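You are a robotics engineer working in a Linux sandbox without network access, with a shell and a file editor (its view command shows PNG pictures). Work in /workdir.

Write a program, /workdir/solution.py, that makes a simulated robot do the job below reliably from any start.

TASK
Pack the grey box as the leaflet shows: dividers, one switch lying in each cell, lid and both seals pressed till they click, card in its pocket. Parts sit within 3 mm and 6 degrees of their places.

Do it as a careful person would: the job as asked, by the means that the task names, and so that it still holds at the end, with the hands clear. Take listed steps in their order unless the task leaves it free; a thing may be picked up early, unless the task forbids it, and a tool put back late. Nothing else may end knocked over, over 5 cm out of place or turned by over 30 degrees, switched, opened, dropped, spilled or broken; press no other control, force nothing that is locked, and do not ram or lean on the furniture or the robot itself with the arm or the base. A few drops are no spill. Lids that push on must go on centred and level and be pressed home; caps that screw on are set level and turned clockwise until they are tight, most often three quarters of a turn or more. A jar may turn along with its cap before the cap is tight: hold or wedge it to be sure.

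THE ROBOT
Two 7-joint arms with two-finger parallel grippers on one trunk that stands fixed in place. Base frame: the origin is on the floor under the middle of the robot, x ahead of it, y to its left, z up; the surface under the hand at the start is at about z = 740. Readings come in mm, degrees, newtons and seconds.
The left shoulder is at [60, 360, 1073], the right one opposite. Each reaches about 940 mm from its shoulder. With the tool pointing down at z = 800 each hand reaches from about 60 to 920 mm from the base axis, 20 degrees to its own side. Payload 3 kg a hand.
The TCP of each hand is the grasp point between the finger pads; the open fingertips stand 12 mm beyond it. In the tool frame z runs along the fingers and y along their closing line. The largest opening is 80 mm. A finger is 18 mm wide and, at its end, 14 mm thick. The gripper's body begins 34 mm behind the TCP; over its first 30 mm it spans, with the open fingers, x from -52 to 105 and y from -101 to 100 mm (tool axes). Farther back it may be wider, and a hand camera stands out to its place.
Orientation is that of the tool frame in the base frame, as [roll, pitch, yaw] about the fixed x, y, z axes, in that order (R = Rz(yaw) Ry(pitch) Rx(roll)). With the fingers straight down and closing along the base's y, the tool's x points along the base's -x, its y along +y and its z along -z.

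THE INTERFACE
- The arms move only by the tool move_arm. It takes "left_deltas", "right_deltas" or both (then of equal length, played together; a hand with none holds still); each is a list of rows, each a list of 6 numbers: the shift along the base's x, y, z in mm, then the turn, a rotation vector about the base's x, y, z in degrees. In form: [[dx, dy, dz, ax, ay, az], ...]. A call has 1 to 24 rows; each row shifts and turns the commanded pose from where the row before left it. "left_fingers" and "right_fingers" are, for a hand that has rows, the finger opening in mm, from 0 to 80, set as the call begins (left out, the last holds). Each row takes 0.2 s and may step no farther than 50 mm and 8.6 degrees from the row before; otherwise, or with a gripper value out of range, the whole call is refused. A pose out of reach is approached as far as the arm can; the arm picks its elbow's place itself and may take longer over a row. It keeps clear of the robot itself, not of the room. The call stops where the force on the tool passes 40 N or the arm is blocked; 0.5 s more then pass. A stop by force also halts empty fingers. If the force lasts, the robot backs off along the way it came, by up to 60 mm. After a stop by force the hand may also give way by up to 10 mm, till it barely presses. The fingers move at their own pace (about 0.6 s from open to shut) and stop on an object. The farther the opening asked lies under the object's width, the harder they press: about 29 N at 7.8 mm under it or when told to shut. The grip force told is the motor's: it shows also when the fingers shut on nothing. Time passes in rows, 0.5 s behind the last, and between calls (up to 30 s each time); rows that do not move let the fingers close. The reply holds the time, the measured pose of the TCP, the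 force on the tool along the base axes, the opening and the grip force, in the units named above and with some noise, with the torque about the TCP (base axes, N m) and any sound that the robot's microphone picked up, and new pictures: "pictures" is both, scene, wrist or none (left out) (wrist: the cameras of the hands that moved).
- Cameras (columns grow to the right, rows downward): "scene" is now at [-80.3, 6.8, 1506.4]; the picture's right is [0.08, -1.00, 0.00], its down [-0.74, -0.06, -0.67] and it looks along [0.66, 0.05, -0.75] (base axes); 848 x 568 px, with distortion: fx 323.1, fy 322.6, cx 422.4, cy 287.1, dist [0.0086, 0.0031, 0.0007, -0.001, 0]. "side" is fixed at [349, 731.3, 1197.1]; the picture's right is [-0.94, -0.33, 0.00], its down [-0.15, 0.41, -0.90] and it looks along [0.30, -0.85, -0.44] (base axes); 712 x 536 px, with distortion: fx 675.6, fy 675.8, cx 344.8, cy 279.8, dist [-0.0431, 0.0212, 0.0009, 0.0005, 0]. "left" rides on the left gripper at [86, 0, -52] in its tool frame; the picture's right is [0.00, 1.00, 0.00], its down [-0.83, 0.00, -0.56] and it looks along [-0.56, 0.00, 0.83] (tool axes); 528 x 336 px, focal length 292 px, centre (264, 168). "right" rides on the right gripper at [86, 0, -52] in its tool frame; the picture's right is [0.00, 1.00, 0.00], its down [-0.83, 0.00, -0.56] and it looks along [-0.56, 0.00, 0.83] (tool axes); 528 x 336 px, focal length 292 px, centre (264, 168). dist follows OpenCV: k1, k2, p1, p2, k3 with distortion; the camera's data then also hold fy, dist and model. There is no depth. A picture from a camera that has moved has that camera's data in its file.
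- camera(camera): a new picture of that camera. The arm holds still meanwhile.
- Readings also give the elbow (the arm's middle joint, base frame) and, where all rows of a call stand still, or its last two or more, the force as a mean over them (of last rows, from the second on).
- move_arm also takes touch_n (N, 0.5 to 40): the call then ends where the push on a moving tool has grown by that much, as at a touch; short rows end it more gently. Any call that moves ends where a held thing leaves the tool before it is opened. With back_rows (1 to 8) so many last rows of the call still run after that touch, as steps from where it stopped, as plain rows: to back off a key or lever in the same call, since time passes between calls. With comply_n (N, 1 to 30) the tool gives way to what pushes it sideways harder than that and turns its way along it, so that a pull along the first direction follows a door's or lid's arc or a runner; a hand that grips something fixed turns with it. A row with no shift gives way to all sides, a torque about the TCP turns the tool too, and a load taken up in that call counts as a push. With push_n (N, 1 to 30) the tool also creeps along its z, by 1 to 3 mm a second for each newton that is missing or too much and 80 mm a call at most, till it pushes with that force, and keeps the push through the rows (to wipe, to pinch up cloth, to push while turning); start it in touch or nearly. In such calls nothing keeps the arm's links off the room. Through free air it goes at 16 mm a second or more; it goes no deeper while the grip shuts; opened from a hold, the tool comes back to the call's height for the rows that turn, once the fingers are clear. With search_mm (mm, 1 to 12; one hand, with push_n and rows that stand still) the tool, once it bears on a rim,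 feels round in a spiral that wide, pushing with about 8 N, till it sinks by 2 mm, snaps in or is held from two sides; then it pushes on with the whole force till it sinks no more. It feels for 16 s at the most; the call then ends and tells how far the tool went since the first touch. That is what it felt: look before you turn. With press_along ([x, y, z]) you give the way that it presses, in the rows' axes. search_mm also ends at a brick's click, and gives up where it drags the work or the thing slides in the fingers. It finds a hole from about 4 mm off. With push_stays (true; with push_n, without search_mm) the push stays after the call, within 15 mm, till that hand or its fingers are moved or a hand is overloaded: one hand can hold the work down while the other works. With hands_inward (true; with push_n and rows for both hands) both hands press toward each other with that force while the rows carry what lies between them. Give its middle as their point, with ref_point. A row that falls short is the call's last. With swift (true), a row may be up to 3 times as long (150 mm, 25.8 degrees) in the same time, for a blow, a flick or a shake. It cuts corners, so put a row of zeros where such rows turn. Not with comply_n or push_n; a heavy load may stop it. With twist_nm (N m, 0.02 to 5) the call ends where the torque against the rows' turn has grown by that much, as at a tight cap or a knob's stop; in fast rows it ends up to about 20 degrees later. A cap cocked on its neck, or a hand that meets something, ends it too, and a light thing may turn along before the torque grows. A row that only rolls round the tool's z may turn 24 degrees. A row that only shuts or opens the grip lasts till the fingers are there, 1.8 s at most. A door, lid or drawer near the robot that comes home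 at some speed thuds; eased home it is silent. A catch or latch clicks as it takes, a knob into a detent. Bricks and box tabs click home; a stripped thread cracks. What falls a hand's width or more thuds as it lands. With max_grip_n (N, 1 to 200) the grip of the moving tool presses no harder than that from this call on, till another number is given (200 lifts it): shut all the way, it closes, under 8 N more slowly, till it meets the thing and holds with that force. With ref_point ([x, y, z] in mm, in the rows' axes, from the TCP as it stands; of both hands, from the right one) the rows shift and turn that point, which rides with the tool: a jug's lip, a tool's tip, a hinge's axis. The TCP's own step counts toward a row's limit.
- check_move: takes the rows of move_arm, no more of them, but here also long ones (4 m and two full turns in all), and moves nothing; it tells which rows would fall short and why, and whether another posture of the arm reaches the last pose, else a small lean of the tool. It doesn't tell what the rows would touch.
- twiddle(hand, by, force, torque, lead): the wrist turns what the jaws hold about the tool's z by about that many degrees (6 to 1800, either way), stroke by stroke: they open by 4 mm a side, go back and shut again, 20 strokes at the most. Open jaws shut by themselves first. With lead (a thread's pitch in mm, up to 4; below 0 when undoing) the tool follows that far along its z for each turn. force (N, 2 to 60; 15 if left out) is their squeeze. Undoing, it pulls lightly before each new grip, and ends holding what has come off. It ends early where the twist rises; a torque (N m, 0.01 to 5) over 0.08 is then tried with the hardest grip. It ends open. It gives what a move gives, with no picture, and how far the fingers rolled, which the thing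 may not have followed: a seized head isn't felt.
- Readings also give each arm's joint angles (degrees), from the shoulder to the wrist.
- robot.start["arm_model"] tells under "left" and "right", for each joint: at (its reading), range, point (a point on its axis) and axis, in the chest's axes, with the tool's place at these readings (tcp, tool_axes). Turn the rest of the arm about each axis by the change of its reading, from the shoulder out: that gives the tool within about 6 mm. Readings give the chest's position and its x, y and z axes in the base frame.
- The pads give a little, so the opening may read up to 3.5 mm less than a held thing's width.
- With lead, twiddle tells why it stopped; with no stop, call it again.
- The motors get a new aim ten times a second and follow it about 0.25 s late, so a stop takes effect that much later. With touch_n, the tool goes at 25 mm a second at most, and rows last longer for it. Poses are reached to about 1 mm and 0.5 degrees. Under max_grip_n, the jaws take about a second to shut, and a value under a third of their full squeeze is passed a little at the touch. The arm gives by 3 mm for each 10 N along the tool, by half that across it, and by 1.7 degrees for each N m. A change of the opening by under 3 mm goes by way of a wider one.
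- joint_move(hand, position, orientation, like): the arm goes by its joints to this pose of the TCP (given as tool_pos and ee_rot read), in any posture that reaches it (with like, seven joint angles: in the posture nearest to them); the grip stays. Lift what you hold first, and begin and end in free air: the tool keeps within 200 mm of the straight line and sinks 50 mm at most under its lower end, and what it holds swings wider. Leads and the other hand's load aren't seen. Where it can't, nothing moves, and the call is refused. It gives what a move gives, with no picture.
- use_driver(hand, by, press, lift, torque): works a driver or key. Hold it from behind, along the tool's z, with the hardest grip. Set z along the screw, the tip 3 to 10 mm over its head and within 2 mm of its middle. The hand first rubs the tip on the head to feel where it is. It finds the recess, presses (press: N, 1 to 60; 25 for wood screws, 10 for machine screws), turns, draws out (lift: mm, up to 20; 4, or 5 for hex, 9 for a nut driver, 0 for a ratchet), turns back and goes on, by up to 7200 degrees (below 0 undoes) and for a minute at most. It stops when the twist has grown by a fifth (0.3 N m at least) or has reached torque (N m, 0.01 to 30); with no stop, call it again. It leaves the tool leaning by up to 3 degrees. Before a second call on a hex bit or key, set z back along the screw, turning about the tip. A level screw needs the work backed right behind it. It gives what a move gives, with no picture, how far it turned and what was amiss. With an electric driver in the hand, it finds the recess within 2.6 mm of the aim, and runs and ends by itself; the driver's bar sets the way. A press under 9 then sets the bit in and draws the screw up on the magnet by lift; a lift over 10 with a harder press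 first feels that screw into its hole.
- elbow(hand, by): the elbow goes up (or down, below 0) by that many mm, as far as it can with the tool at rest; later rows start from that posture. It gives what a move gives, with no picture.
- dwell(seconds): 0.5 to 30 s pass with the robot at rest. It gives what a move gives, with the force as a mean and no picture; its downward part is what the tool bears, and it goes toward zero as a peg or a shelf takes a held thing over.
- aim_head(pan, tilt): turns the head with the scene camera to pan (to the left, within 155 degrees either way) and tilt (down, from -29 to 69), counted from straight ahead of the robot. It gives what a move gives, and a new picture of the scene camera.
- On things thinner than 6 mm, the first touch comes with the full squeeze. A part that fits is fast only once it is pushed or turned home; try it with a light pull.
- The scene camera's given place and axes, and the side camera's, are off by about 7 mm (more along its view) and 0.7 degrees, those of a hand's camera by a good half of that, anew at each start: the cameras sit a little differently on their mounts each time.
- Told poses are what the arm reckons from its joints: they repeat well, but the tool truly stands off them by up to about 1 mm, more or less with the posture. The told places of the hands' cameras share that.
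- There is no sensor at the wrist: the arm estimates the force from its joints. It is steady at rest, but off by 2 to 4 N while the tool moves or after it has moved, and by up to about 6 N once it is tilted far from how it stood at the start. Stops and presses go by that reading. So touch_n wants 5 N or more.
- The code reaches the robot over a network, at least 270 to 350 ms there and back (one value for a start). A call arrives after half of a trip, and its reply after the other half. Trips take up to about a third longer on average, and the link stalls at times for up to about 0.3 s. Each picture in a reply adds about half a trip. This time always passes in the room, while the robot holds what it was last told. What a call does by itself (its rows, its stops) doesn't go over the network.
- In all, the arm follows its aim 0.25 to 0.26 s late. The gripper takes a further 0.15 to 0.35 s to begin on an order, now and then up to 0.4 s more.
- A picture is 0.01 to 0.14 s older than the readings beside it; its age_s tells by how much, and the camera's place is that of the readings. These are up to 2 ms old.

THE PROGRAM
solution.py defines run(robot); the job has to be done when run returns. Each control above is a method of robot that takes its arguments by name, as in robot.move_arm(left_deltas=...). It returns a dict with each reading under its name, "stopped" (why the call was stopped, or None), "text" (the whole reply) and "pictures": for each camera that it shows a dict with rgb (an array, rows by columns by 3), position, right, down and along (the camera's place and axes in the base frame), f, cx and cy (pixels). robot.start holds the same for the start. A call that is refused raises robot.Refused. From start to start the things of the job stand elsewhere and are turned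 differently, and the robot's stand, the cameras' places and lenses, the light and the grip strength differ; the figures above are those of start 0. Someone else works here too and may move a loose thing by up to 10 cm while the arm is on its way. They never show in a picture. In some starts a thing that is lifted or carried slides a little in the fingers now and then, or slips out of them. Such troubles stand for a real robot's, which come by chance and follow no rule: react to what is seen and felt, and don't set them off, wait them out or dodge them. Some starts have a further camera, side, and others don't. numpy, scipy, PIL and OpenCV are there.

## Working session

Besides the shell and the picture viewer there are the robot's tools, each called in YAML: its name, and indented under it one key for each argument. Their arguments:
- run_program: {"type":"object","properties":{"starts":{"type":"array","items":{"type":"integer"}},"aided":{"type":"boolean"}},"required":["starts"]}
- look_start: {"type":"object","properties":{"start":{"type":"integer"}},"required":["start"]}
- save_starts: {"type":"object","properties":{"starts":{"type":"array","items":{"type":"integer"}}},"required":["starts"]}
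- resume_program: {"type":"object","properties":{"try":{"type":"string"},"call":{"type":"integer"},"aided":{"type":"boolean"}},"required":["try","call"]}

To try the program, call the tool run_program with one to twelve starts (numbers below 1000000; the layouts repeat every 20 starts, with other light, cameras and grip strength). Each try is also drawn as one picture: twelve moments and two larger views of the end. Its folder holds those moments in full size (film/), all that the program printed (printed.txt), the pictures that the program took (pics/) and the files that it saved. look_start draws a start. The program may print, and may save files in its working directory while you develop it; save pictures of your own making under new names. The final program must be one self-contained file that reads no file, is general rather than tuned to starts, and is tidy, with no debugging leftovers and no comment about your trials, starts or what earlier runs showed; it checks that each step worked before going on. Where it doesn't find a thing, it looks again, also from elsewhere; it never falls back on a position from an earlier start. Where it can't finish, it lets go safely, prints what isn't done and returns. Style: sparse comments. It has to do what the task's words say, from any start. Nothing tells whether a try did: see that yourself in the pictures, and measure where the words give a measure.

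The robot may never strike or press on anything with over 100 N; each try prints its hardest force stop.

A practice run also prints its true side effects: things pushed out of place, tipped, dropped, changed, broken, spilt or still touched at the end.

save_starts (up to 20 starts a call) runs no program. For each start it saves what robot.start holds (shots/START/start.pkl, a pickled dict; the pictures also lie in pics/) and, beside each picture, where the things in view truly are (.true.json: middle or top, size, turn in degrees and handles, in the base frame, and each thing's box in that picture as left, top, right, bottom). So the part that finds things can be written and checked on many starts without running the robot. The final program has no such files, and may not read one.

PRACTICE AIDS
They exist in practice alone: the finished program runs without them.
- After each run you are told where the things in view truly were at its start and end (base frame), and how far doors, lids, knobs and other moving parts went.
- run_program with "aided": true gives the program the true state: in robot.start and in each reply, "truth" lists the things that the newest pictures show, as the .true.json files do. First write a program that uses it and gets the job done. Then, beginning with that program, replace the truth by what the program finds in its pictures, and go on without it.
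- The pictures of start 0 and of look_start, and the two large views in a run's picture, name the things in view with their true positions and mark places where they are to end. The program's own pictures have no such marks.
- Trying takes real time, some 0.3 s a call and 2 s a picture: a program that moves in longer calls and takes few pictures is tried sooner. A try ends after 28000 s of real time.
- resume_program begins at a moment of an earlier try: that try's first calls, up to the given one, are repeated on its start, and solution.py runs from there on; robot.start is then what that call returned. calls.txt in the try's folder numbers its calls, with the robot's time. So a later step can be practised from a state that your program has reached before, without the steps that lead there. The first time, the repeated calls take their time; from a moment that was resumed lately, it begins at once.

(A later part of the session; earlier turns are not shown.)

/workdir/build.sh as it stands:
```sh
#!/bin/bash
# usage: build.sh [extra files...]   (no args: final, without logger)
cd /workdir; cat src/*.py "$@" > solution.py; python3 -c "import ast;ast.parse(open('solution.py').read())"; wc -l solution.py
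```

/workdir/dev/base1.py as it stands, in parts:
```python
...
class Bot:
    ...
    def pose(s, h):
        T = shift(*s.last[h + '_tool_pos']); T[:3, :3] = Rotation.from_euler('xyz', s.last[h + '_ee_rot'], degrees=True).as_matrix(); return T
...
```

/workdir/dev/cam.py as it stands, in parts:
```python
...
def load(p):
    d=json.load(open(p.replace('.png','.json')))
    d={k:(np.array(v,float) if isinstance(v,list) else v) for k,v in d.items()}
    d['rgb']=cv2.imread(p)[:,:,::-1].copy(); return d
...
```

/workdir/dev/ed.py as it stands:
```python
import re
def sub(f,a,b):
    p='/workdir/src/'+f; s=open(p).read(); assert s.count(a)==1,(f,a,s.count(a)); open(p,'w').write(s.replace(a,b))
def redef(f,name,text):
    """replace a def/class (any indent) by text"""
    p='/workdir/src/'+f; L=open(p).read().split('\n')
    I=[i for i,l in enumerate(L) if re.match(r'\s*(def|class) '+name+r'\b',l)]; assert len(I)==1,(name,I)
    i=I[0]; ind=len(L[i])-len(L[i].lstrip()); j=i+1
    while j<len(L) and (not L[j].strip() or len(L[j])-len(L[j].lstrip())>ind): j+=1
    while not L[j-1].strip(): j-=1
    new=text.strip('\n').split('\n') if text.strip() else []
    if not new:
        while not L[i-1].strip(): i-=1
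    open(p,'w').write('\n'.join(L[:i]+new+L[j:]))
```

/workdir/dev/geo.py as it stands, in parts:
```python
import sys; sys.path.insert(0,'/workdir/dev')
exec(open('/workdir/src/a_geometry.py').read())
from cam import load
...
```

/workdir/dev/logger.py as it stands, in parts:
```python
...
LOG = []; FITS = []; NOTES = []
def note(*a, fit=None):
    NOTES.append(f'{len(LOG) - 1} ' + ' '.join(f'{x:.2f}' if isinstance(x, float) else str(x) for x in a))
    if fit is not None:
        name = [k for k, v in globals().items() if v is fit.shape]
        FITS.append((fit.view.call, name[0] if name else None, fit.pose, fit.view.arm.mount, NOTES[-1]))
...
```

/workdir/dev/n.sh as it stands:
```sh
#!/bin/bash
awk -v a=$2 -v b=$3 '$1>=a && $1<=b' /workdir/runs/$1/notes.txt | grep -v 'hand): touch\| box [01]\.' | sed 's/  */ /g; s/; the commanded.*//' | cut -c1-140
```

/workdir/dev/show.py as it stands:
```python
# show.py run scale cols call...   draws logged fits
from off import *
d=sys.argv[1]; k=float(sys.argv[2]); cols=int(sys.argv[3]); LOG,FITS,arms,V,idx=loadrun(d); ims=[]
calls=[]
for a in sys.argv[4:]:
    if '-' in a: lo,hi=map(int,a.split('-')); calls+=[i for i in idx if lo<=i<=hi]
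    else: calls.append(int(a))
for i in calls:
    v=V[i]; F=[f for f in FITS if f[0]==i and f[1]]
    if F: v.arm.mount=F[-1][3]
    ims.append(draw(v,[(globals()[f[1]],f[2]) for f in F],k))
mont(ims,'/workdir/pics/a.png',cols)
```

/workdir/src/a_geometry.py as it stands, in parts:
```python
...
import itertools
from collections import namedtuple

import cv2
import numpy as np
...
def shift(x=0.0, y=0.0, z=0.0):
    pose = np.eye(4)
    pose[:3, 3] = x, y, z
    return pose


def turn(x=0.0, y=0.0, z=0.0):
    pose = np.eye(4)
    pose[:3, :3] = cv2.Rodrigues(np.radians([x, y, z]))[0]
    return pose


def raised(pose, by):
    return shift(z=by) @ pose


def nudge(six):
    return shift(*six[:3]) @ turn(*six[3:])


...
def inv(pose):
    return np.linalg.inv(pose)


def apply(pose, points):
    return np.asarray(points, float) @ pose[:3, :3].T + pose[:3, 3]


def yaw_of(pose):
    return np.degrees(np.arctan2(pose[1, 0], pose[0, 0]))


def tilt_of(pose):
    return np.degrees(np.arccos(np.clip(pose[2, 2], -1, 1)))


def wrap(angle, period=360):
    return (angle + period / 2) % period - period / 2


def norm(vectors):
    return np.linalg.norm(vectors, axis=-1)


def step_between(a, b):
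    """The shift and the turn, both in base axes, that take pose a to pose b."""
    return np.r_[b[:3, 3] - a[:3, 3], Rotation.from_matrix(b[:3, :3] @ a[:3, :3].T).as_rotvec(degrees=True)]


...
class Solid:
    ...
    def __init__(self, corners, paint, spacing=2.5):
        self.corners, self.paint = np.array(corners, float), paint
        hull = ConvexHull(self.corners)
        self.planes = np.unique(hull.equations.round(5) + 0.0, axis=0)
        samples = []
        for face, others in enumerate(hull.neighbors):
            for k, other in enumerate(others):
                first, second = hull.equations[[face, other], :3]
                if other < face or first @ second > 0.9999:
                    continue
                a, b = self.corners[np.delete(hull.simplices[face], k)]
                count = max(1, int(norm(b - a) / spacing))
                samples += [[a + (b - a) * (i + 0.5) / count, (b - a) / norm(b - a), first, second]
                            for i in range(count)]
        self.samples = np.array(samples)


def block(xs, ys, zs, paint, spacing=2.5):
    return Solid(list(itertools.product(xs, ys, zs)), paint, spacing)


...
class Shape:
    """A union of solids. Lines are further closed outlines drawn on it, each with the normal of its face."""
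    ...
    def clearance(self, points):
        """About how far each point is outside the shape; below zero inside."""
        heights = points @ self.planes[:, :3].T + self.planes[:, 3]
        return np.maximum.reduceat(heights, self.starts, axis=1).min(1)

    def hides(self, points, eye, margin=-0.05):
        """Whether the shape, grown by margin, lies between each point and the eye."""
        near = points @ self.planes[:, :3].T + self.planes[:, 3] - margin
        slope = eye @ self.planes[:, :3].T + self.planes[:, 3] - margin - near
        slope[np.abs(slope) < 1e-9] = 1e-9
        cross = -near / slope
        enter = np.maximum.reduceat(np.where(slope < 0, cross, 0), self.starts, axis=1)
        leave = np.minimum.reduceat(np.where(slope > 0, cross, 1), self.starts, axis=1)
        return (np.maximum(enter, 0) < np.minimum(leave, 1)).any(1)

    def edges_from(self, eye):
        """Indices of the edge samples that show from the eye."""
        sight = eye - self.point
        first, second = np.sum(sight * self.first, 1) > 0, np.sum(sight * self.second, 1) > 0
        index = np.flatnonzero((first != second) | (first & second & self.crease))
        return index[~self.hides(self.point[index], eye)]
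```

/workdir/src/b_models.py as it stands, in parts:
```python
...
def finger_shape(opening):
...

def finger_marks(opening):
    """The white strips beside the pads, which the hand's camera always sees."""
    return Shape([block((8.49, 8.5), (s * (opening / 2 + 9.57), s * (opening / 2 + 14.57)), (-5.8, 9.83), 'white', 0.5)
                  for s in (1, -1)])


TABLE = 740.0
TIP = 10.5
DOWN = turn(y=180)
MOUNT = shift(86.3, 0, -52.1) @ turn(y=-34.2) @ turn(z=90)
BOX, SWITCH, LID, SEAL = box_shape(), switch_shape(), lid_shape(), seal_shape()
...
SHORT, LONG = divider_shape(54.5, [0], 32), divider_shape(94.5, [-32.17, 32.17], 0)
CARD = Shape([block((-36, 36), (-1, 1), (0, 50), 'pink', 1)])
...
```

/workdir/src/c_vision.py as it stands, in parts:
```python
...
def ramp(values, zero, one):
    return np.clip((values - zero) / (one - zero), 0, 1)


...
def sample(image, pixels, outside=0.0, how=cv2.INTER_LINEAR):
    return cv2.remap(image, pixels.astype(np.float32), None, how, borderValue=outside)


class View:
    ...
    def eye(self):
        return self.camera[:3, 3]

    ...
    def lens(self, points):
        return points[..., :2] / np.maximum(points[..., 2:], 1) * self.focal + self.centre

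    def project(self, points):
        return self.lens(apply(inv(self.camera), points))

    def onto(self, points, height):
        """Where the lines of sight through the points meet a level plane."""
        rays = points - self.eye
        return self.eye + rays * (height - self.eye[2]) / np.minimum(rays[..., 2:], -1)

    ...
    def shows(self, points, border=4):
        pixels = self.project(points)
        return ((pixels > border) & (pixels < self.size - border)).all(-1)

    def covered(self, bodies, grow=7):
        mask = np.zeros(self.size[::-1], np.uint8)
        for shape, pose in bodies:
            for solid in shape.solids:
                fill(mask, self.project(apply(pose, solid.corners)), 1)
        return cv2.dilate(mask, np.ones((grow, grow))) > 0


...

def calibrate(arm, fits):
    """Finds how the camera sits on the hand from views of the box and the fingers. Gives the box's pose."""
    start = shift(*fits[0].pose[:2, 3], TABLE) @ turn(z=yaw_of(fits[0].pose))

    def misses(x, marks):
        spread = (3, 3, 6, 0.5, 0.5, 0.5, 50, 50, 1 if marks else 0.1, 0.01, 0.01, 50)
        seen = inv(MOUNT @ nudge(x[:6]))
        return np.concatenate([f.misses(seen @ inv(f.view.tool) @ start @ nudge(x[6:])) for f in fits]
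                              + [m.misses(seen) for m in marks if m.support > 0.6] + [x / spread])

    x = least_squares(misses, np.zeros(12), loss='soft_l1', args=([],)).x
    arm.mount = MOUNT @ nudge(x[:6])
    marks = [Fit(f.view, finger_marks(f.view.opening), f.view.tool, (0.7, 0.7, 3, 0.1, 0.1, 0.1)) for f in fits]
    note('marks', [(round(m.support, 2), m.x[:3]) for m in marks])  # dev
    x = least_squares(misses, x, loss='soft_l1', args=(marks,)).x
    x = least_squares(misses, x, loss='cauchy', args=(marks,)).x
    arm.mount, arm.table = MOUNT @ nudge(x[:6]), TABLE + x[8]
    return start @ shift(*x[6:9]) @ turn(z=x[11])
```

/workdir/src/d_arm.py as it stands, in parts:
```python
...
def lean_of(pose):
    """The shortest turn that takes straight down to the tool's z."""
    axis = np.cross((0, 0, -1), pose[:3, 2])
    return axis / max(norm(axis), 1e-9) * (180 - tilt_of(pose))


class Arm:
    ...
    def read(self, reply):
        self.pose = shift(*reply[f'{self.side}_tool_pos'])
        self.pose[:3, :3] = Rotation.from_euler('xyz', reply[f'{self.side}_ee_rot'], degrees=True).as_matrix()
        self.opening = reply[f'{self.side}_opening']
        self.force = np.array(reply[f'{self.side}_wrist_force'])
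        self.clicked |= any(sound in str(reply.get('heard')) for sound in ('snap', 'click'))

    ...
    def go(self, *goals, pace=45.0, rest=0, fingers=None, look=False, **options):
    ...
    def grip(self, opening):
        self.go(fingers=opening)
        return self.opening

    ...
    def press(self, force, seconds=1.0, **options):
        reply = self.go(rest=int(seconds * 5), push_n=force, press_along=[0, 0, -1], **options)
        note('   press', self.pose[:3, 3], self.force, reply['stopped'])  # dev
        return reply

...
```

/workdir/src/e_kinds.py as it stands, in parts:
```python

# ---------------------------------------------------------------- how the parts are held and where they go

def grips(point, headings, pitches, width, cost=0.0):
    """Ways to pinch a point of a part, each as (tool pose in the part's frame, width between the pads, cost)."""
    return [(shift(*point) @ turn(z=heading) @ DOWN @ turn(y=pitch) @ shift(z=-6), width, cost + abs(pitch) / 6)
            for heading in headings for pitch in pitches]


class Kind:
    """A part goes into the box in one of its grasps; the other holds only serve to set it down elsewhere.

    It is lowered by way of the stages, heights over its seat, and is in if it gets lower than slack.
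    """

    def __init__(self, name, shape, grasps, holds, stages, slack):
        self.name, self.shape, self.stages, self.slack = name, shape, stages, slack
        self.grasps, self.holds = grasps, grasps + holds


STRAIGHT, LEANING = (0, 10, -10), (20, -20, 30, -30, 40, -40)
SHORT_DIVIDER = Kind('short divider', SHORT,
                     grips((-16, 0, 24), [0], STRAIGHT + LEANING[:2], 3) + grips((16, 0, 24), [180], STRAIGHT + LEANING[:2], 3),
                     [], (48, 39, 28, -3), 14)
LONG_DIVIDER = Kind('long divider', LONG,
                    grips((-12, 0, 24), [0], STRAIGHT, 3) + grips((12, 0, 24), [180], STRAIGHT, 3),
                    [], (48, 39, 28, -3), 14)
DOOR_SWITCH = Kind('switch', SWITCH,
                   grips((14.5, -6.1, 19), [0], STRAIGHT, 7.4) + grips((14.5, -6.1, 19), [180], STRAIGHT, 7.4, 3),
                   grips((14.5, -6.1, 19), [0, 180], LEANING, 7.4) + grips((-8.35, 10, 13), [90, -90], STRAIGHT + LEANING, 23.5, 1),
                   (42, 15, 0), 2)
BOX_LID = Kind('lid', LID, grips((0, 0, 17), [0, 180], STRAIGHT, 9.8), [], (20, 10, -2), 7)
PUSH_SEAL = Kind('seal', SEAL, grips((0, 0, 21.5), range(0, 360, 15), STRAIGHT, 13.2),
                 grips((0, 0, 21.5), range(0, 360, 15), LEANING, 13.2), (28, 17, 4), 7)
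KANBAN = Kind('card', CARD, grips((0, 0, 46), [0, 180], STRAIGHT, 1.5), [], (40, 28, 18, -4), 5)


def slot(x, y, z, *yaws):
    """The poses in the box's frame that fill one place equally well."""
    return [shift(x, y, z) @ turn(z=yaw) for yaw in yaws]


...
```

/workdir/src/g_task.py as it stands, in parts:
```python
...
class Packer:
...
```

```bash
cd /workdir/dev && cat > tr.py <<'EOF'
# tr.py run from to name : per-call truth of things
import sys,pickle,numpy as np
L=pickle.load(open(f'/workdir/runs/{sys.argv[1]}/log.pkl','rb'))[0]
for i in range(int(sys.argv[2]),min(len(L),int(sys.argv[3])+1)):
    n,k,o=L[i]; s=[x for x in('left','right') if x+'_deltas' in k]
    if n!='move_arm': continue
    s=s[0]; print(i,o['time_s'],o[s+'_tool_pos'],'F',o[s+'_wrist_force'][2],'o',o[s+'_opening'],o.get('heard',''),*[f"{[int(c) for c in t['centre']]} t{t['tilt']} {t['foot_top_z']}" for t in o.get('truth',[]) if sys.argv[4] in t['name'] and np.hypot(*(np.array(t['centre'][:2])-o[s+'_tool_pos'][:2]))<60])
EOF
python3 tr.py 023_start2 194 201 lid; python3 tr.py 023_start5 270 275 lid;  python3 tr.py 023_start7 188 192 lid; python3 tr.py 023_start8 207 211 lid; grep -h 'heard\|press\|DONE se' ../runs/023_start[257]/notes.txt | sed 's/  */ /g' | awk '$1>185'
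```

```text
194 420.9 [573.3, -97.0, 806.5] F 1.3 o 9.7  [573, -98, 797] t1 [783.0, 811.0]
195 422.7 [573.9, -97.0, 796.9] F 1.6 o 9.7  [574, -98, 788] t0 [775.0, 800.0]
196 424.5 [574.3, -96.7, 796.6] F 24.0 o 9.7  [574, -97, 787] t0 [774.0, 800.0]
197 425.5 [574.4, -96.7, 796.5] F 23.9 o 9.7  [574, -98, 787] t0 [774.0, 800.0]
198 427.9 [574.3, -96.6, 796.7] F 5.3 o 18.2  [575, -98, 787] t0 [775.0, 800.0]
199 429.1 [573.9, -97.9, 801.0] F 0.0 o 17.6 snap [575, -98, 788] t0 [775.0, 800.0]
200 430.3 [573.1, -97.7, 830.7] F -1.1 o 17.6  [575, -98, 788] t0 [775.0, 800.0]
201 432.4 [573.9, -95.8, 885.4] F 1.0 o 79.9  [575, -98, 788] t0 [775.0, 800.0]
270 576.7 [668.5, 44.6, 801.3] F 0.2 o 9.6  [668, 45, 791] t2 [776.0, 807.0]
271 578.7 [668.1, 44.1, 797.2] F 24.0 o 9.6  [668, 44, 787] t0 [774.0, 800.0]
272 579.8 [668.2, 44.0, 797.2] F 24.0 o 9.6  [668, 44, 787] t0 [774.0, 800.0]
273 582.4 [668.1, 44.1, 797.5] F 0.7 o 17.6 snap [668, 44, 788] t0 [775.0, 800.0]
274 583.8 [668.0, 45.0, 799.0] F -0.4 o 17.6  [668, 44, 788] t0 [775.0, 800.0]
275 585.0 [668.0, 44.9, 828.8] F -0.6 o 17.6  [668, 44, 788] t0 [775.0, 800.0]
188 410.2 [570.0, -45.3, 801.1] F 0.1 o 9.6  [570, -45, 791] t2 [776.0, 806.0]
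189 412.2 [570.7, -45.8, 800.4] F 23.8 o 9.6  [571, -46, 790] t2 [774.0, 806.0]
190 413.4 [570.9, -45.8, 800.4] F 23.9 o 9.6  [571, -46, 790] t2 [774.0, 806.0]
191 416.1 [571.2, -45.6, 800.8] F -0.3 o 17.4  [571, -46, 791] t2 [776.0, 806.0]
192 417.3 [569.5, -45.9, 802.7] F -0.9 o 17.4  [568, -46, 788] t0 [775.0, 800.0]
207 441.1 [549.5, -54.8, 797.8] F -0.5 o 9.7  [549, -54, 788] t0 [775.0, 800.0]
208 443.0 [549.4, -55.0, 796.4] F 21.9 o 9.7 snap [549, -54, 786] t0 [774.0, 799.0]
209 444.1 [549.5, -55.0, 796.4] F 21.7 o 9.7  [550, -54, 786] t0 [774.0, 799.0]
210 446.6 [549.4, -54.9, 796.4] F -0.5 o 17.7  [549, -54, 786] t0 [774.0, 799.0]
211 447.9 [548.9, -53.6, 799.8] F -2.3 o 17.7  [549, -54, 786] t0 [774.0, 799.0]
196 press [574.3 -96.7 796.6] [-6. -2.9 24. ] None
199 !! {'heard': 'snap'}
218 press [ 574.9 -206.9 803.5] [-4.7 -0.1 13.9] None
220 DONE seal False [-1.13 -0.23 0.27 -0.01 0.02 0.06]
237 press [574.6 12. 803.5] [-3.5 -3.2 13.1] None
239 DONE seal False [ 0.84 0.57 -0.04 0.01 0.03 -0.13]
271 press [668.1 44.1 797.2] [-8. 4.4 24. ] None
273 !! {'heard': 'snap'}
294 press [674.4 -64.4 803.8] [-5.6 -2.8 14.7] None
296 DONE seal False [ 0.06 0.06 0.09 -0.01 0.02 -0.42]
313 press [661. 150.9 804.1] [-3.4 -5.9 13.8] None
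315 DONE seal False [-0.86 -0.01 -0.36 0.01 0.01 0.68]
189 press [570.7 -45.8 800.4] [-3.6 9.3 23.8] None
211 !! stopped in row 3 (right hand): touch {'heard': 'snap'}
213 DONE seal True [ 0.35 -0.01 -0.21 -0.03 -0.01 0.13]
230 press [568.5 65. 803.4] [-0.6 -3.1 13. ] None
232 DONE seal False [ 0.8 0.02 -0.06 -0.02 0.02 0.01]
```

```bash
cd /workdir && cat > dev/x2.py <<'EOF'
def _run(robot):
    P = Packer(robot); a = P.arms[0]
    def say(f): r = LOG[-1][2]; print(f, r.get('heard'), a.pose[:3, 3], a.force, [(t['centre'][2], t['foot_top_z']) for t in r.get('truth', []) if 'lid' in t['name']])
    for f in (10, 20, 25, 28, 30):
        a.press(f); say(f)
    for k in range(3):
        if not a.clicked: a.read(robot.move_arm(left_deltas=[[0, 0, -0.9, 0, 0, 0], [0] * 6])); say('step')
    a.press(2); say(2)
    a.grip(25); say('open'); a.go(raised(a.aim, 30), pace=10); say('up')
def _snapshot(): pass
EOF
./build.sh dev/logger.py dev/x2.py
```

```text
1155 solution.py
```

resume_program:
  try: "023_start2"
  call: 195
  aided: true

```text
start 2: the program ran to its end; ended at 441 s after 11 calls; force stops 0; side effects: pk lid is still touched; picture: runs/024_start2/film.png
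truly, at the start (base frame, mm): grey returnable box middle [568.0, -97.0, 760.0], turned -90.0 degrees; short divider middle [419.0, -198.0, 759.0], turned -90.0 degrees; short divider middle [385.0, -198.0, 759.0], turned -90.0 degrees; long divider middle [453.0, -198.0, 759.0], turned -90.0 degrees; finished switch middle [503.0, 138.0, 751.0], turned -170.0 degrees; finished switch middle [683.0, -104.0, 751.0], turned -100.0 degrees; finished switch middle [590.0, 189.0, 751.0], turned 12.0 degrees; finished switch middle [588.0, 114.0, 751.0], turned -18.0 degrees; finished switch middle [688.0, 152.0, 751.0], turned -39.0 degrees; finished switch middle [683.0, 27.0, 751.0], turned -4.0 degrees; pink kanban card middle [350.0, -198.0, 768.0], turned -90.0 degrees; yellow box lid middle [386.0, 32.0, 753.0], turned -88.0 degrees; red push seal middle [695.0, -50.0, 752.0], turned -55.0 degrees; red push seal middle [681.0, -343.0, 752.0], turned -98.0 degrees; white glide track middle [588.0, 273.0, 759.0], turned -90.0 degrees; grey pipe rail middle [586.0, 350.0, 760.0], turned 0.0 degrees
truly, at the end (base frame, mm): grey returnable box middle [568.0, -98.0, 760.0], turned -90.0 degrees; short divider middle [574.0, -66.0, 760.0], turned -180.0 degrees; short divider middle [574.0, -130.0, 760.0], turned 180.0 degrees; long divider middle [574.0, -98.0, 760.0], turned -90.0 degrees; finished switch middle [546.0, -33.0, 755.0], turned -89.0 degrees; finished switch middle [604.0, -161.0, 755.0], turned -87.0 degrees; finished switch middle [546.0, -161.0, 755.0], turned -90.0 degrees; finished switch middle [603.0, -98.0, 755.0], turned -89.0 degrees; finished switch middle [546.0, -99.0, 755.0], turned -90.0 degrees; finished switch middle [603.0,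 -33.0, 755.0], turned -90.0 degrees; pink kanban card middle [350.0, -198.0, 768.0], turned -90.0 degrees; yellow box lid middle [574.0, -98.0, 788.0], turned -90.0 degrees; red push seal middle [695.0, -50.0, 752.0], turned -55.0 degrees; red push seal middle [681.0, -343.0, 752.0], turned -98.0 degrees; green sign middle [356.0, 510.0, 766.0], turned -90.0 degrees; short blue post middle [432.0, 422.0, 775.0], turned -90.0 degrees
truly, parts that move: second cover tip slides from 0 (shut) to 4 (open) mm: 0 at the start, 0 to 0 on the way, 0 at the end
10 None [ 360.1  480.8 1003.1] [-0.2  1.7  4.1] [(788.0, [775.0, 800.0])]
20 None [360.2 480.5 985.5] [0.1 1.2 4.7] [(788.0, [775.0, 800.0])]
25 None [360.  480.4 964.3] [0.  1.6 5.4] [(788.0, [775.0, 801.0])]
28 None [359.7 480.5 941.5] [0.7 1.9 4.8] [(788.0, [775.0, 800.0])]
30 None [360.4 480.7 917.1] [-1.3  1.2  4.2] [(788.0, [775.0, 800.0])]
step None [359.8 481.  915.6] [-1.   1.1  3.5] [(788.0, [775.0, 800.0])]
step None [360.  480.8 914.8] [-1.7  0.6  2.8] [(788.0, [775.0, 800.0])]
step None [360.  480.9 913.7] [-1.5  0.4  3.3] [(788.0, [775.0, 800.0])]
2 None [359.9 480.8 914.8] [-1.4 -0.2  2.8] [(788.0, [775.0, 800.0])]
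open None [359.8 480.8 914.8] [-1.3 -0.3  2.7] [(788.0, [775.0, 800.0])]
up None [359.4 480.8 945.4] [0.3 1.8 0.8] [(788.0, [775.0, 800.0])]

cpu 0 s, calls 12
```

```bash
cd /workdir && sed -i 's/P.arms\[0\]/P.arms[1]/; s/left_deltas/right_deltas/' dev/x2.py && ./build.sh dev/logger.py dev/x2.py
```

```text
1155 solution.py
```

resume_program:
  try: "023_start2"
  call: 195
  aided: true

```text
start 2: the program ran to its end; ended at 437 s after 8 calls; force stops 0; side effects: none; picture: runs/025_start2/film.png
truly, at the start (base frame, mm): grey returnable box middle [568.0, -97.0, 760.0], turned -90.0 degrees; short divider middle [419.0, -198.0, 759.0], turned -90.0 degrees; short divider middle [385.0, -198.0, 759.0], turned -90.0 degrees; long divider middle [453.0, -198.0, 759.0], turned -90.0 degrees; finished switch middle [503.0, 138.0, 751.0], turned -170.0 degrees; finished switch middle [683.0, -104.0, 751.0], turned -100.0 degrees; finished switch middle [590.0, 189.0, 751.0], turned 12.0 degrees; finished switch middle [588.0, 114.0, 751.0], turned -18.0 degrees; finished switch middle [688.0, 152.0, 751.0], turned -39.0 degrees; finished switch middle [683.0, 27.0, 751.0], turned -4.0 degrees; pink kanban card middle [350.0, -198.0, 768.0], turned -90.0 degrees; yellow box lid middle [386.0, 32.0, 753.0], turned -88.0 degrees; red push seal middle [695.0, -50.0, 752.0], turned -55.0 degrees; red push seal middle [681.0, -343.0, 752.0], turned -98.0 degrees; white glide track middle [588.0, 273.0, 759.0], turned -90.0 degrees; grey pipe rail middle [586.0, 350.0, 760.0], turned 0.0 degrees
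truly, at the end (base frame, mm): grey returnable box middle [568.0, -98.0, 760.0], turned -90.0 degrees; pink kanban card middle [350.0, -198.0, 768.0], turned -90.0 degrees; yellow box lid middle [574.0, -98.0, 786.0], turned -90.0 degrees; red push seal middle [695.0, -50.0, 752.0], turned -55.0 degrees; red push seal middle [681.0, -343.0, 752.0], turned -98.0 degrees; green sign middle [356.0, 510.0, 766.0], turned -90.0 degrees; short blue post middle [432.0, 422.0, 775.0], turned -90.0 degrees; leaflet middle [832.0, -150.0, 873.0], turned -87.0 degrees; black pipe saddle middle [360.0, 416.0, 762.0], turned -99.0 degrees; steel pipe clip middle [428.0, 482.0, 753.0], turned -82.0 degrees; long cream post middle [432.0, 360.0, 787.0], turned -90.0 degrees; short blue post middle [432.0, 598.0, 775.0], turned -90.0 degrees; black pipe saddle middle [360.0, 604.0, 762.0], turned -84.0 degrees; black pipe saddle middle [360.0, 348.0, 762.0], turned -79.0 degrees; steel pipe clip middle [360.0, 278.0, 753.0], turned -97.0 degrees; small yellow bin middle [438.0, 278.0, 761.0], turned 3.0 degrees
10 None [574.  -97.  796.8] [-1.2  0.2 10. ] [(787.0, [775.0, 800.0])]
20 None [574.3 -97.1 796.7] [-4.9 -2.  19.7] [(787.0, [775.0, 800.0])]
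25 None [574.5 -97.1 796.7] [-3.3 -2.2 21.8] [(787.0, [774.0, 800.0])]
28 snap [574.2 -97.1 795.5] [-6.9 -5.1 26.3] [(786.0, [774.0, 799.0])]
30 None [574.3 -97.  795.4] [-6.7 -2.9 27.9] [(786.0, [774.0, 799.0])]
2 None [574.1 -97.5 795.5] [0.7 0.6 1.8] [(786.0, [774.0, 799.0])]
open None [574.1 -97.5 795.6] [ 0.5 -0.4  1.5] [(786.0, [774.0, 799.0])]
up None [573.9 -97.5 825. ] [ 0.6 -0.4 -0.3] [(786.0, [774.0, 799.0])]

cpu 0 s, calls 9
```

```bash
cd /workdir && cp -r src /tmp/src_023 && cp -r src dev/src_023
cd dev && python3 - <<'EOF'
from ed import *
redef('a_geometry.py','hides','''
    def hides(self, points, eye, margin=-0.05):
        """How much of the way from each point to the eye lies behind the shape, grown by margin; zero if none."""
        near = points @ self.planes[:, :3].T + self.planes[:, 3] - margin
        slope = eye @ self.planes[:, :3].T + self.planes[:, 3] - margin - near
        slope[np.abs(slope) < 1e-9] = 1e-9
        cross = -near / slope
        enter = np.maximum.reduceat(np.where(slope < 0, cross, 0), self.starts, axis=1).clip(0)
        leave = np.minimum.reduceat(np.where(slope > 0, cross, 1), self.starts, axis=1).clip(None, 1)
        return np.max(leave * (enter < leave), axis=1)
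''')
sub('a_geometry.py',"index[~self.hides(self.point[index], eye)]","index[self.hides(self.point[index], eye) <= 0]")
sub('a_geometry.py',"        hull = ConvexHull(self.corners)\n","        hull = ConvexHull(self.corners)\n        self.area = hull.area\n")
sub('a_geometry.py',"    def edges_from(self",'''    def filling(self, dice, count):
        """Random points inside the shape, and the paint of each."""
        shares = np.array([solid.area for solid in self.solids])
        solids = np.repeat(self.solids, np.int32(count * shares / shares.sum() + 1))
        points = [dice.dirichlet([1.3 / len(s.corners)] * len(s.corners)) @ s.corners for s in solids]
        return np.array(points), [s.paint for s in solids]

    def edges_from(self''')
redef('c_vision.py','Fit','''
class Outline:
    """The samples on a shape's edges that show in a view."""

    def __init__(self, view, shape, pose, blinds):
        index = shape.edges_from(apply(inv(pose), view.eye))
        index = index[view.shows(apply(pose, shape.point[index]))]
        for blind, place in blinds:
            local = inv(place)
            index = index[blind.hides(apply(local @ pose, shape.point[index]), apply(local, view.eye), 0.8) <= 0]
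        self.view, self.points = view, shape.point[index]
        self.pixels = view.project(apply(pose, self.points))
        along = view.project(apply(pose, self.points + 0.1 * shape.tangent[index])) - self.pixels
        self.along = along / np.maximum(norm(along), 1e-9)[:, None]
        self.across = self.along[:, ::-1] * (1, -1)

    def drift(self, in_camera):
        """How far the edges would move, in pixels, were the shape at this pose in the camera's frame."""
        return np.sum((self.view.lens(apply(in_camera, self.points)) - self.pixels) * self.across, 1)

    def colours(self, steps):
        lines = self.pixels[:, None] + self.across[:, None] * steps[:, None]
        return sum(sample(self.view.colours, np.clip(lines + self.along[:, None] * k, 2, self.view.size - 3),
                          how=cv2.INTER_CUBIC) for k in (-1, 0, 1)) / 3


class Fit:
    """Moves a shape until its edges lie on those in the views.

    spread is how far the pose may be off, as shifts and turns in the axes of frame.
    support is the share of the shape's visible edges that the pictures bear out.
    """

    def __init__(self, views, shape, pose, spread, blinds=(), frame=None, on_fingers=False):
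        self.shape = shape
        self.sights = [(view, blinds if on_fingers else [view.fingers, *blinds]) for view in views]
        frame = shift(*apply(pose, shape.middle)) if frame is None else frame
        self.moved = lambda x: frame @ nudge(x) @ inv(frame) @ pose
        self.spread, self.x = np.array(spread, float), np.zeros(6)
        self.pose, self.support = pose, 0.0
        dice = np.random.default_rng(0)
        for scale in (1, 0.25, 0, 0, 0):
            if not self.trace():
                return
            self.x += self.leap(dice, scale) if scale else self.polish()
            self.pose = self.moved(self.x)
        if self.trace():
            self.snap()
            self.support = float(np.mean(self.weight * ramp(abs(self.offset), 1.6, 0.8)))

    @property
    def evidence(self):
        return self.count * (self.support - 0.35)

    def trace(self):
        outlines = [Outline(view, self.shape, self.pose, blinds) for view, blinds in self.sights]
        self.outlines = [outline for outline in outlines if len(outline.points)]
        self.count = sum(len(outline.points) for outline in outlines)
        if self.count < 12:
            return False
        poses = [self.moved(self.x + step) for step in np.eye(6) * 0.01]
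        self.rates = np.hstack([[o.drift(inv(o.view.camera) @ pose) for pose in poses] for o in self.outlines]).T / 0.01
        return True

    def profiles(self, reach):
        """The contrast across each edge in half-pixel steps, and the same with only its peaks left."""
        steps = np.arange(-2 * reach - 1, 2 * reach + 2) / 2
        colours = np.vstack([outline.colours(steps) for outline in self.outlines])
        contrast = norm(colours[:, 2:] - colours[:, :-2])
        peaks = (contrast >= np.roll(contrast, 1, 1)) & (contrast > np.roll(contrast, -1, 1))
        peaks[:, [0, -1]] = False
        return steps[1:-1], contrast, contrast * peaks

    def leap(self, dice, scale):
        """The best of many random steps, narrowed down in rounds."""
        reach = int(np.clip(1.5 * scale * np.max(abs(self.rates) @ self.spread), 4, 60))
        peaks = ramp(self.profiles(reach)[2], 3, 14)
        ranges = 3 * np.linalg.svd(self.rates * self.spread, compute_uv=False) / np.sqrt(self.count)
        best = np.zeros((12, 6))
        for width in scale * np.array([1, 0.4, 0.15]):
            tries = np.vstack([best, np.repeat(best, 120, 0) + dice.uniform(-1.5, 1.5, (1440, 6)) * self.spread * width])
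            blur = max(1.2, 1.3 * np.max((np.cumprod(ranges * width) / 1000) ** (1 / np.arange(1, 7))))
            strength = np.minimum(gaussian_filter1d(peaks, blur, axis=1) * blur * 2.5, 1)
            columns = np.clip(np.int32(2 * (tries @ self.rates.T + reach) + 0.5), 0, 4 * reach)
            score = strength[np.arange(self.count), columns].mean(1)
            best = tries[np.argsort(0.004 * norm((self.x + tries) / self.spread) ** 2 - score)[:12]]
        return best[0]

    def snap(self):
        steps, contrast, peaks = self.profiles(3)
        best = np.clip(np.argmax(np.minimum(peaks, 14) * np.exp(-steps ** 2 / 4), 1), 1, len(steps) - 2)
        before, at, after = (contrast[np.arange(self.count), best + k] for k in (-1, 0, 1))
        self.offset = steps[best] + np.clip((before - after) / np.minimum(before - 2 * at + after, -1e-6), -1, 1) / 4
        self.weight = ramp(peaks[np.arange(self.count), best], 2.5, 7)

    def polish(self):
        self.snap()
        step = np.zeros(6)
        for _ in range(4):
            trust = self.weight / (1 + ((self.offset - self.rates @ step) / 0.5) ** 2) * min(2, 150 / self.count)
            weighted = self.rates.T * trust
            step = np.linalg.solve(weighted @ self.rates + np.diag(self.spread ** -2),
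                                   weighted @ self.offset - self.x / self.spread ** 2)
        return step

    def misses(self, mount, pose):
        """How far the matched edges would be off, in pixels, with this camera mount and this pose."""
        drift = np.concatenate([o.drift(inv(o.view.tool @ mount) @ pose) for o in self.outlines])
        return self.weight * (drift - self.offset)
''')
redef('c_vision.py','calibrate','''
def calibrate(arm, views, fits):
    """Finds how the camera sits on the hand from views of the box and the fingers. Gives the box's pose."""
    start = shift(*fits[0].pose[:2, 3], TABLE) @ turn(z=yaw_of(fits[0].pose))

    def misses(x, marks):
        spread = (3, 3, 6, 0.5, 0.5, 0.5, 50, 50, 1 if marks else 0.1, 0.01, 0.01, 50)
        mount = MOUNT @ nudge(x[:6])
        return np.concatenate([fit.misses(mount, start @ nudge(x[6:])) for fit in fits] + [x / spread]
                              + [m.misses(mount, view.tool) for m, view in zip(marks, views) if m.support > 0.6])

    x = least_squares(misses, np.zeros(12), loss='soft_l1', args=([],)).x
    arm.mount = MOUNT @ nudge(x[:6])
    marks = [Fit([v], finger_marks(v.opening), v.tool, (0.7, 0.7, 3, 0.1, 0.1, 0.1), on_fingers=True) for v in views]
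    note('marks', [(round(m.support, 2), m.x[:3]) for m in marks])  # dev
    for loss in ('soft_l1', 'cauchy'):
        x = least_squares(misses, x, loss=loss, args=(marks,)).x
    arm.mount, arm.table = MOUNT @ nudge(x[:6]), TABLE + x[8]
    return start @ shift(*x[6:9]) @ turn(z=x[11])


def votes(view, paints, voxels, bodies, clutter):
    """For each paint and voxel, how much the view speaks for (up to 1) or against (down to -2) a thing there."""
    rays = np.dstack([*np.meshgrid(*map(np.arange, view.size)), np.full(view.size[::-1], view.focal)]) - (*view.centre, 0)
    ground = view.onto(apply(view.camera, rays), TABLE)
    cover = np.zeros(view.size[::-1], np.float32)
    for shape, pose in [view.fingers, *bodies]:
        mask = view.covered([(shape, pose)])
        behind = shape.hides(apply(inv(pose), ground[mask]), apply(inv(pose), view.eye), 0.5)
        cover[mask] = np.maximum(cover[mask], behind * (view.eye[2] - TABLE))
    alike = view.covered([(shape, pose) for shape, pose in bodies if shape.solids[0].paint in paints]) | clutter(ground)
    pixels = view.project(voxels).reshape(len(voxels), -1, 2)
    shown = voxels[..., 2] > TABLE - 2 + sample(cover, pixels, 1000, cv2.INTER_NEAREST).reshape(voxels.shape[:3])
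    total = sum(view.paints[paint] for paint in paints)
    maps = [np.minimum(3 * (0.4 * view.paints[paint] + 0.6 * total) - 2, np.float32(~alike)) for paint in paints]
    return np.array([sample(image, pixels).reshape(shown.shape) * shown for image in maps]) - 0.1 * ~shown


def locate(views, shape, near, radius, bodies, clutter):
    """Looks for a shape that may lie any way up, also on or against other things. Gives (merit, fit) or None."""
    cell = max(1.8, shape.radius / 25)
    corner = np.array([near[0] - radius, near[1] - radius, TABLE - cell])
    size = np.int32(np.array([2 * radius, 2 * radius, 60 + shape.radius]) / cell)
    voxels = corner + cell * np.moveaxis(np.indices(size), 0, -1)
    dice = np.random.default_rng(0)
    points, paints = shape.filling(dice, 120)
    names, layer = np.unique(paints, return_inverse=True)
    field = np.mean([votes(view, names, voxels, bodies, clutter) for view in views], axis=0)
    field[:, [0, -1]] = field[:, :, [0, -1]] = field[..., [0, -1]] = -1
    odds = field.max(0).clip(0).ravel() ** 4
    if not odds.any():
        return None

    def score(turns, middles):
        index = np.int32((middles[:, None] + (points - shape.middle) @ turns.swapaxes(1, 2) - corner) / cell + 0.5)
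        return field[(layer, *np.moveaxis(index.clip(0, size - 1), -1, 0))].mean(1)

    turns = Rotation.from_quat(dice.normal(size=(30000, 4))).as_matrix()
    middles = dice.choice(voxels.reshape(-1, 3), len(turns), p=odds / odds.sum())
    middles -= np.einsum('nij,nj->ni', turns, dice.choice(points, len(turns)) - shape.middle)
    for count, scale in zip(np.geomspace(300, 40, 24).astype(int), np.geomspace(0.3, 0.015, 24)):
        best = np.repeat(np.argsort(-score(turns, middles))[:count], 40)
        steps = dice.normal(size=(len(best), 6)) * scale * np.tile(np.linspace(0, 1, 40), count)[:, None]
        turns = Rotation.from_rotvec(steps[:, 3:]).as_matrix() @ turns[best]
        middles = middles[best] + steps[:, :3] * shape.radius / 2.5
        best = score(turns, middles).reshape(count, 40).argmax(1) + 40 * np.arange(count)
        turns, middles = turns[best], middles[best]
    found, tried, scores = [], [], score(turns, middles)
    for k in np.argsort(-scores):
        pose = shift(*middles[k])
        pose[:3, :3] = turns[k]
        if len(found) < 12 and scores[k] > 0 and all(norm(step_between(pose, other)) > 10 for other in tried):
            tried.append(pose)
            fit = Fit(views, shape, pose @ shift(*-shape.middle), (2, 2, 2, 6, 6, 6), bodies, pose)
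            fit = Fit(views, shape, fit.pose, (1, 1, 1, 3, 3, 3), bodies)
            found.append((fit.support + scores[k] / 2, fit))
    note('locate', [(round(float(m), 2), round(f.support, 2), f.count) for m, f in sorted(found, key=lambda e: -e[0])[:4]])  # dev
    return max(found, key=lambda entry: entry[0], default=None)
''')
EOF
./n.sh 023_start5 54 70;  ./n.sh 023_start4 188 211 | grep -v 'feel\|wide'; for k in 'short div' 'long div' card seal; do echo $k; grep -h "held $k" ../runs/023*/notes.txt | sed 's/.*held [a-z ]*//' | awk '{printf "%s/%s ",$1,$2}'; echo; done
```

```text
55 track long divider 0.97 387 [ 0.62 -0.67 0.1 -0.01 -0.26 -0.74]
59 grip 2.30 [ 1.4 1.7 -0.7]
61 held long divider 1.00 96 [ 0.02 -0.62 -0.05 0.17 0.16 0.41] 2.30
61 wide 1.00 86 [ 0.26 -0.6 -0.67 -0.03 -0.43 0.42]
65 feel True [ 0.82 0.65 22.02 -0.46 0.08 0.13] [1.6 1.3 1.9]
65 gap 19.02
67 held long divider 0.85 94 [-0.11 -0.05 0.24 -0.04 -2.44 0.04] 2.30
67 wide 1.00 96 [ 0.23 -0.03 -1.26 0.04 -9.11 0.04]
190 grip 7.00 [ 1.9 -0.2 1.2]
192 held switch 0.78 147 [ 0.15 -0.25 -0.31 -0.14 1.14 0.16] 7.00
195 gap 2.19
197 held switch 0.75 148 [ 0.1 -0.13 -0.08 0.01 -0.22 0.08] 7.00
200 gap 2.30
202 held switch 0.75 148 [ 0.04 0. -0.07 0.13 -0.09 -0.05] 7.00
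205 gap 2.22
207 held switch 0.74 149 [ 0.02 -0.01 -0.04 0.15 -0.14 -0. ] 7.00
210 gap 2.25
211 TROUBLE a switch does not go in
short div
0.97/80 0.46/78 0.95/82 0.44/82 0.95/84 0.45/84 0.95/82 0.44/82 0.90/117 0.31/117 0.91/117 0.34/117 0.85/115 0.86/116 0.38/116 0.78/112 0.32/112 0.74/82 0.47/80 0.93/116 0.38/116 0.67/82 0.42/82 0.87/80 0.41/80 0.75/116 0.27/116 0.77/115 0.27/116 0.80/82 0.44/82 0.89/82 0.44/82 
long div
0.99/98 1.00/108 0.99/142 0.71/140 0.95/205 0.77/205 0.84/159 0.84/159 1.00/96 0.85/94 0.91/94 0.90/94 0.97/94 1.00/88 1.00/88 1.00/98 1.00/98 0.94/169 0.87/169 0.97/134 0.78/137 
card
0.96/156 0.98/156 0.96/156 0.71/156 1.00/156 0.73/156 0.90/229 0.74/229 0.95/232 0.67/156 0.96/228 0.73/229 0.85/227 0.68/227 0.99/156 0.70/156 
seal
0.79/37 0.34/37 0.82/38 0.38/40 0.83/38 0.49/38 0.82/37 0.41/38 0.72/41 0.48/41 0.69/41 0.41/41 0.85/38 0.38/39 0.81/40 0.33/37 0.79/38 0.38/38 0.89/42 0.64/42 0.82/37 0.45/38 0.85/39 0.34/39 0.80/38 0.56/38 0.78/38 0.33/37 
```

```bash
cd /workdir/dev && python3 - <<'EOF'
from ed import *
sub('a_geometry.py',"from collections import namedtuple\n","from collections import namedtuple\nfrom functools import cache\n")
sub('a_geometry.py',"def wrap(",'''def levelled(pose, pivot):
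    """The pose turned upright about one of its own points."""
    return shift(*apply(pose, pivot)) @ turn(z=yaw_of(pose)) @ shift(*-np.array(pivot))


def wrap(''')
sub('a_geometry.py',"def step_between(",'''def unit(vector):
    return vector / max(norm(vector), 1e-9)


def step_between(''')
sub('d_arm.py',"""    axis = np.cross((0, 0, -1), pose[:3, 2])
    return axis / max(norm(axis), 1e-9) * (180 - tilt_of(pose))""","    return unit(np.cross((0, 0, -1), pose[:3, 2])) * (180 - tilt_of(pose))")
sub('b_models.py',"def finger_marks(",'''@cache
def hand_shape(opening):
    return Shape(finger_shape(opening).solids + [block((-31, 31), (-101, 101), (-100, -34), 'white', 8),
                                                 block((-52, 110), (-28, 28), (-90, -34), 'black', 8),
                                                 block((-55, 55), (-55, 55), (-260, -100), 'white', 16)])


def finger_marks(''')
open('/workdir/src/e_kinds.py','w').write('''

# ---------------------------------------------------------------- how the parts are held and where they go

# grasp is the tool's pose in the part's frame, width what lies between the pads and room how much wider they open.
# tip is how the part tips as the fingers shut on it.
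Hold = namedtuple('Hold', 'grasp width cost room tip')
Slot = namedtuple('Slot', 'step kind places')


def pinches(point, frames, pitches, width, cost=0.0, back=6.0, room=10.0):
    """Holds that close along the y of each frame, pitched about it, with the TCP that far back from the point."""
    return [Hold(shift(*point) @ frame @ DOWN @ turn(y=pitch) @ shift(z=-back), width, cost, room, np.eye(4))
            for frame in frames for pitch in pitches]


def rocked(angle):
    """A switch tipped over the edge of its cover, which lets the fingers clear the wall of its cell."""
    return shift(y=-2.4) @ turn(x=-angle) @ shift(y=2.4)


class Kind:
    """A part goes into the box in one of its grasps; the other holds serve to bring it into a better place first.

    It is lowered by way of the stages, each a shift along its x and a height over its seat.
    """

    def __init__(self, name, shape, grasps, others, stages):
        self.name, self.shape, self.grasps, self.stages = name, shape, grasps, stages
        self.racked = shape in (SHORT, LONG, CARD)
        self.holds = grasps + [hold for hold in others if
                               hand_shape(hold.width + 2).clearance(apply(inv(hold.grasp), shape.point)).min() > 0]


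AHEAD, ABOUT = [np.eye(4)], [turn(z=180)]
ALONG_Y, ALONG_X = AHEAD + ABOUT, [turn(z=90), turn(z=-90)]
ALONG_Z, ANY_SIDE = [turn(x=90), turn(x=-90)], [turn(z=yaw) for yaw in range(0, 360, 15)]
STRAIGHT, LEANING, ROUND = (0, 10, -10), (20, -20, 30, -30, 40, -40), range(0, 360, 15)


def divider_kind(name, shape, off, pitches):
    grasps = pinches((-off, 0, 24), AHEAD, pitches, 3) + pinches((off, 0, 24), ABOUT, pitches, 3)
    others = []
    for x in np.array([-1, -0.4, 0.4, 1]) * shape.corners[:, 0].max() * 0.8:
        others += pinches((x, 0, 16), ALONG_Y, ROUND, 3, cost=1, back=13)
        others += pinches((x, 0, 16), ALONG_Z, (0, 180), 32, cost=3, back=TIP, room=8)
    return Kind(name, shape, grasps, others, ((0, 48), (0, 39), (0, 33), (2, 32.5), (-2, 31.5), (0, 30), (0, -3)))


def switch_kind():
    grasps = pinches((14.5, -6.1, 19), AHEAD, STRAIGHT, 7.4) + pinches((14.5, -6.1, 19), ABOUT, STRAIGHT, 7.4, cost=3)
    grasps += [hold._replace(room=4.5, cost=hold.cost + 2 + angle / 6, tip=rocked(angle))
               for hold in grasps[::3] for angle in (0, 4, 7, 10, 13)]
    others = (pinches((14.5, -6.1, 11.1), ALONG_Y, ROUND, 7.4, cost=1, back=12)
              + pinches((-8.35, 8, 11.1), ALONG_X, ROUND, 23.5, cost=1, back=8)
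              + pinches((-13.8, 11, 11.1), ALONG_Z, ROUND, 13, cost=2, back=8)
              + pinches((6, -6.1, 11.1), ALONG_Z, ROUND, 21.6, cost=3, back=8)
              + pinches((0, -6.1, 11.1), ALONG_X, ROUND, 49.4, cost=5, back=7))
    return Kind('switch', SWITCH, grasps, others, ((0, 46), (0, 40), (0, 15), (0, 0)))


SHORT_DIVIDER = divider_kind('short divider', SHORT, 16, STRAIGHT + LEANING[:2])
LONG_DIVIDER = divider_kind('long divider', LONG, 12, STRAIGHT)
DOOR_SWITCH = switch_kind()
BOX_LID = Kind('lid', LID, pinches((0, 0, 17), ALONG_Y, STRAIGHT, 9.8), pinches((0, 0, 19), ALONG_Y, LEANING, 9.8),
               ((0, 28), (0, 18), (0, 10), (0, -2)))
PUSH_SEAL = Kind('seal', SEAL, pinches((0, 0, 21.5), ANY_SIDE, STRAIGHT + LEANING[:4], 13.2),
                 pinches((0, 0, 2.5), ALONG_Y, (75, 90, -75, -90), 4.6, back=7)
                 + pinches((0, 0, 20), ALONG_Y, ROUND, 13.2, cost=1, back=7),
                 ((0, 28), (0, 22), (0, 16), (0, 4)))
KANBAN = Kind('card', CARD, pinches((0, 0, 46), ALONG_Y, STRAIGHT, 1.5),
              [hold for point in itertools.product((-27, 27), [0], (9, 41)) for hold in pinches(point, ALONG_Y, ROUND, 1.5, 1)]
              + pinches((0, 0, 11), ALONG_X, (90, -90), 72, cost=4, back=TIP, room=8),
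              ((0, 46), (0, 36), (0, 27), (0, 18), (0, -4)))


def slots(step, kind, points, turns):
    return [Slot(step, kind, [shift(*point) @ way for way in turns]) for point in points]


LEAFLET = (slots('the short dividers', SHORT_DIVIDER, [(x, 0, 4) for x in (-32.17, 32.17)], ALONG_X)
           + slots('the long divider', LONG_DIVIDER, [(0, 0, 4)], AHEAD)
           + slots('the back row of switches', DOOR_SWITCH, [(x, 28.25, 4) for x in (-64.33, 0, 64.33)], AHEAD)
           + slots('the front row of switches', DOOR_SWITCH, [(x, -28.25, 4) for x in (-64.33, 0, 64.33)], AHEAD)
           + slots('the lid', BOX_LID, [(0, 0, 33.6)], ALONG_Y)
           + slots('the seals', PUSH_SEAL, [(x, 0, 25.2) for x in (-110, 110)], ANY_SIDE[::2])
           + slots('the card', KANBAN, [(0, -66.4, 4)], AHEAD))


class Part:
    """grasp is the tool's pose in the part's frame while it is held; place is its pose in the box's once packed."""

    def __init__(self, kind, pose):
        self.kind, self.shape, self.pose = kind, kind.shape, pose
        self.grasp = self.width = self.slot = self.place = None
        self.corrections = 0

    @property
    def middle(self):
        return apply(self.pose, self.shape.middle)
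''')
EOF
grep -h ' box [01]' ../runs/023*/notes.txt | awk '{printf "%s/%s\n",$3,$4}' | sort | head -24 | tr '\n' ' '; python3 show.py 023_start8 1 3 250-267
```

```text
0.00/0 0.00/0 0.00/0 0.00/0 0.00/0 0.00/0 0.00/0 0.55/71 0.56/174 0.57/269 0.57/76 0.58/179 0.58/288 0.58/295 0.58/323 0.59/158 0.59/160 0.59/347 0.60/83 0.61/270 0.61/77 0.62/190 0.62/192 0.62/194 
```

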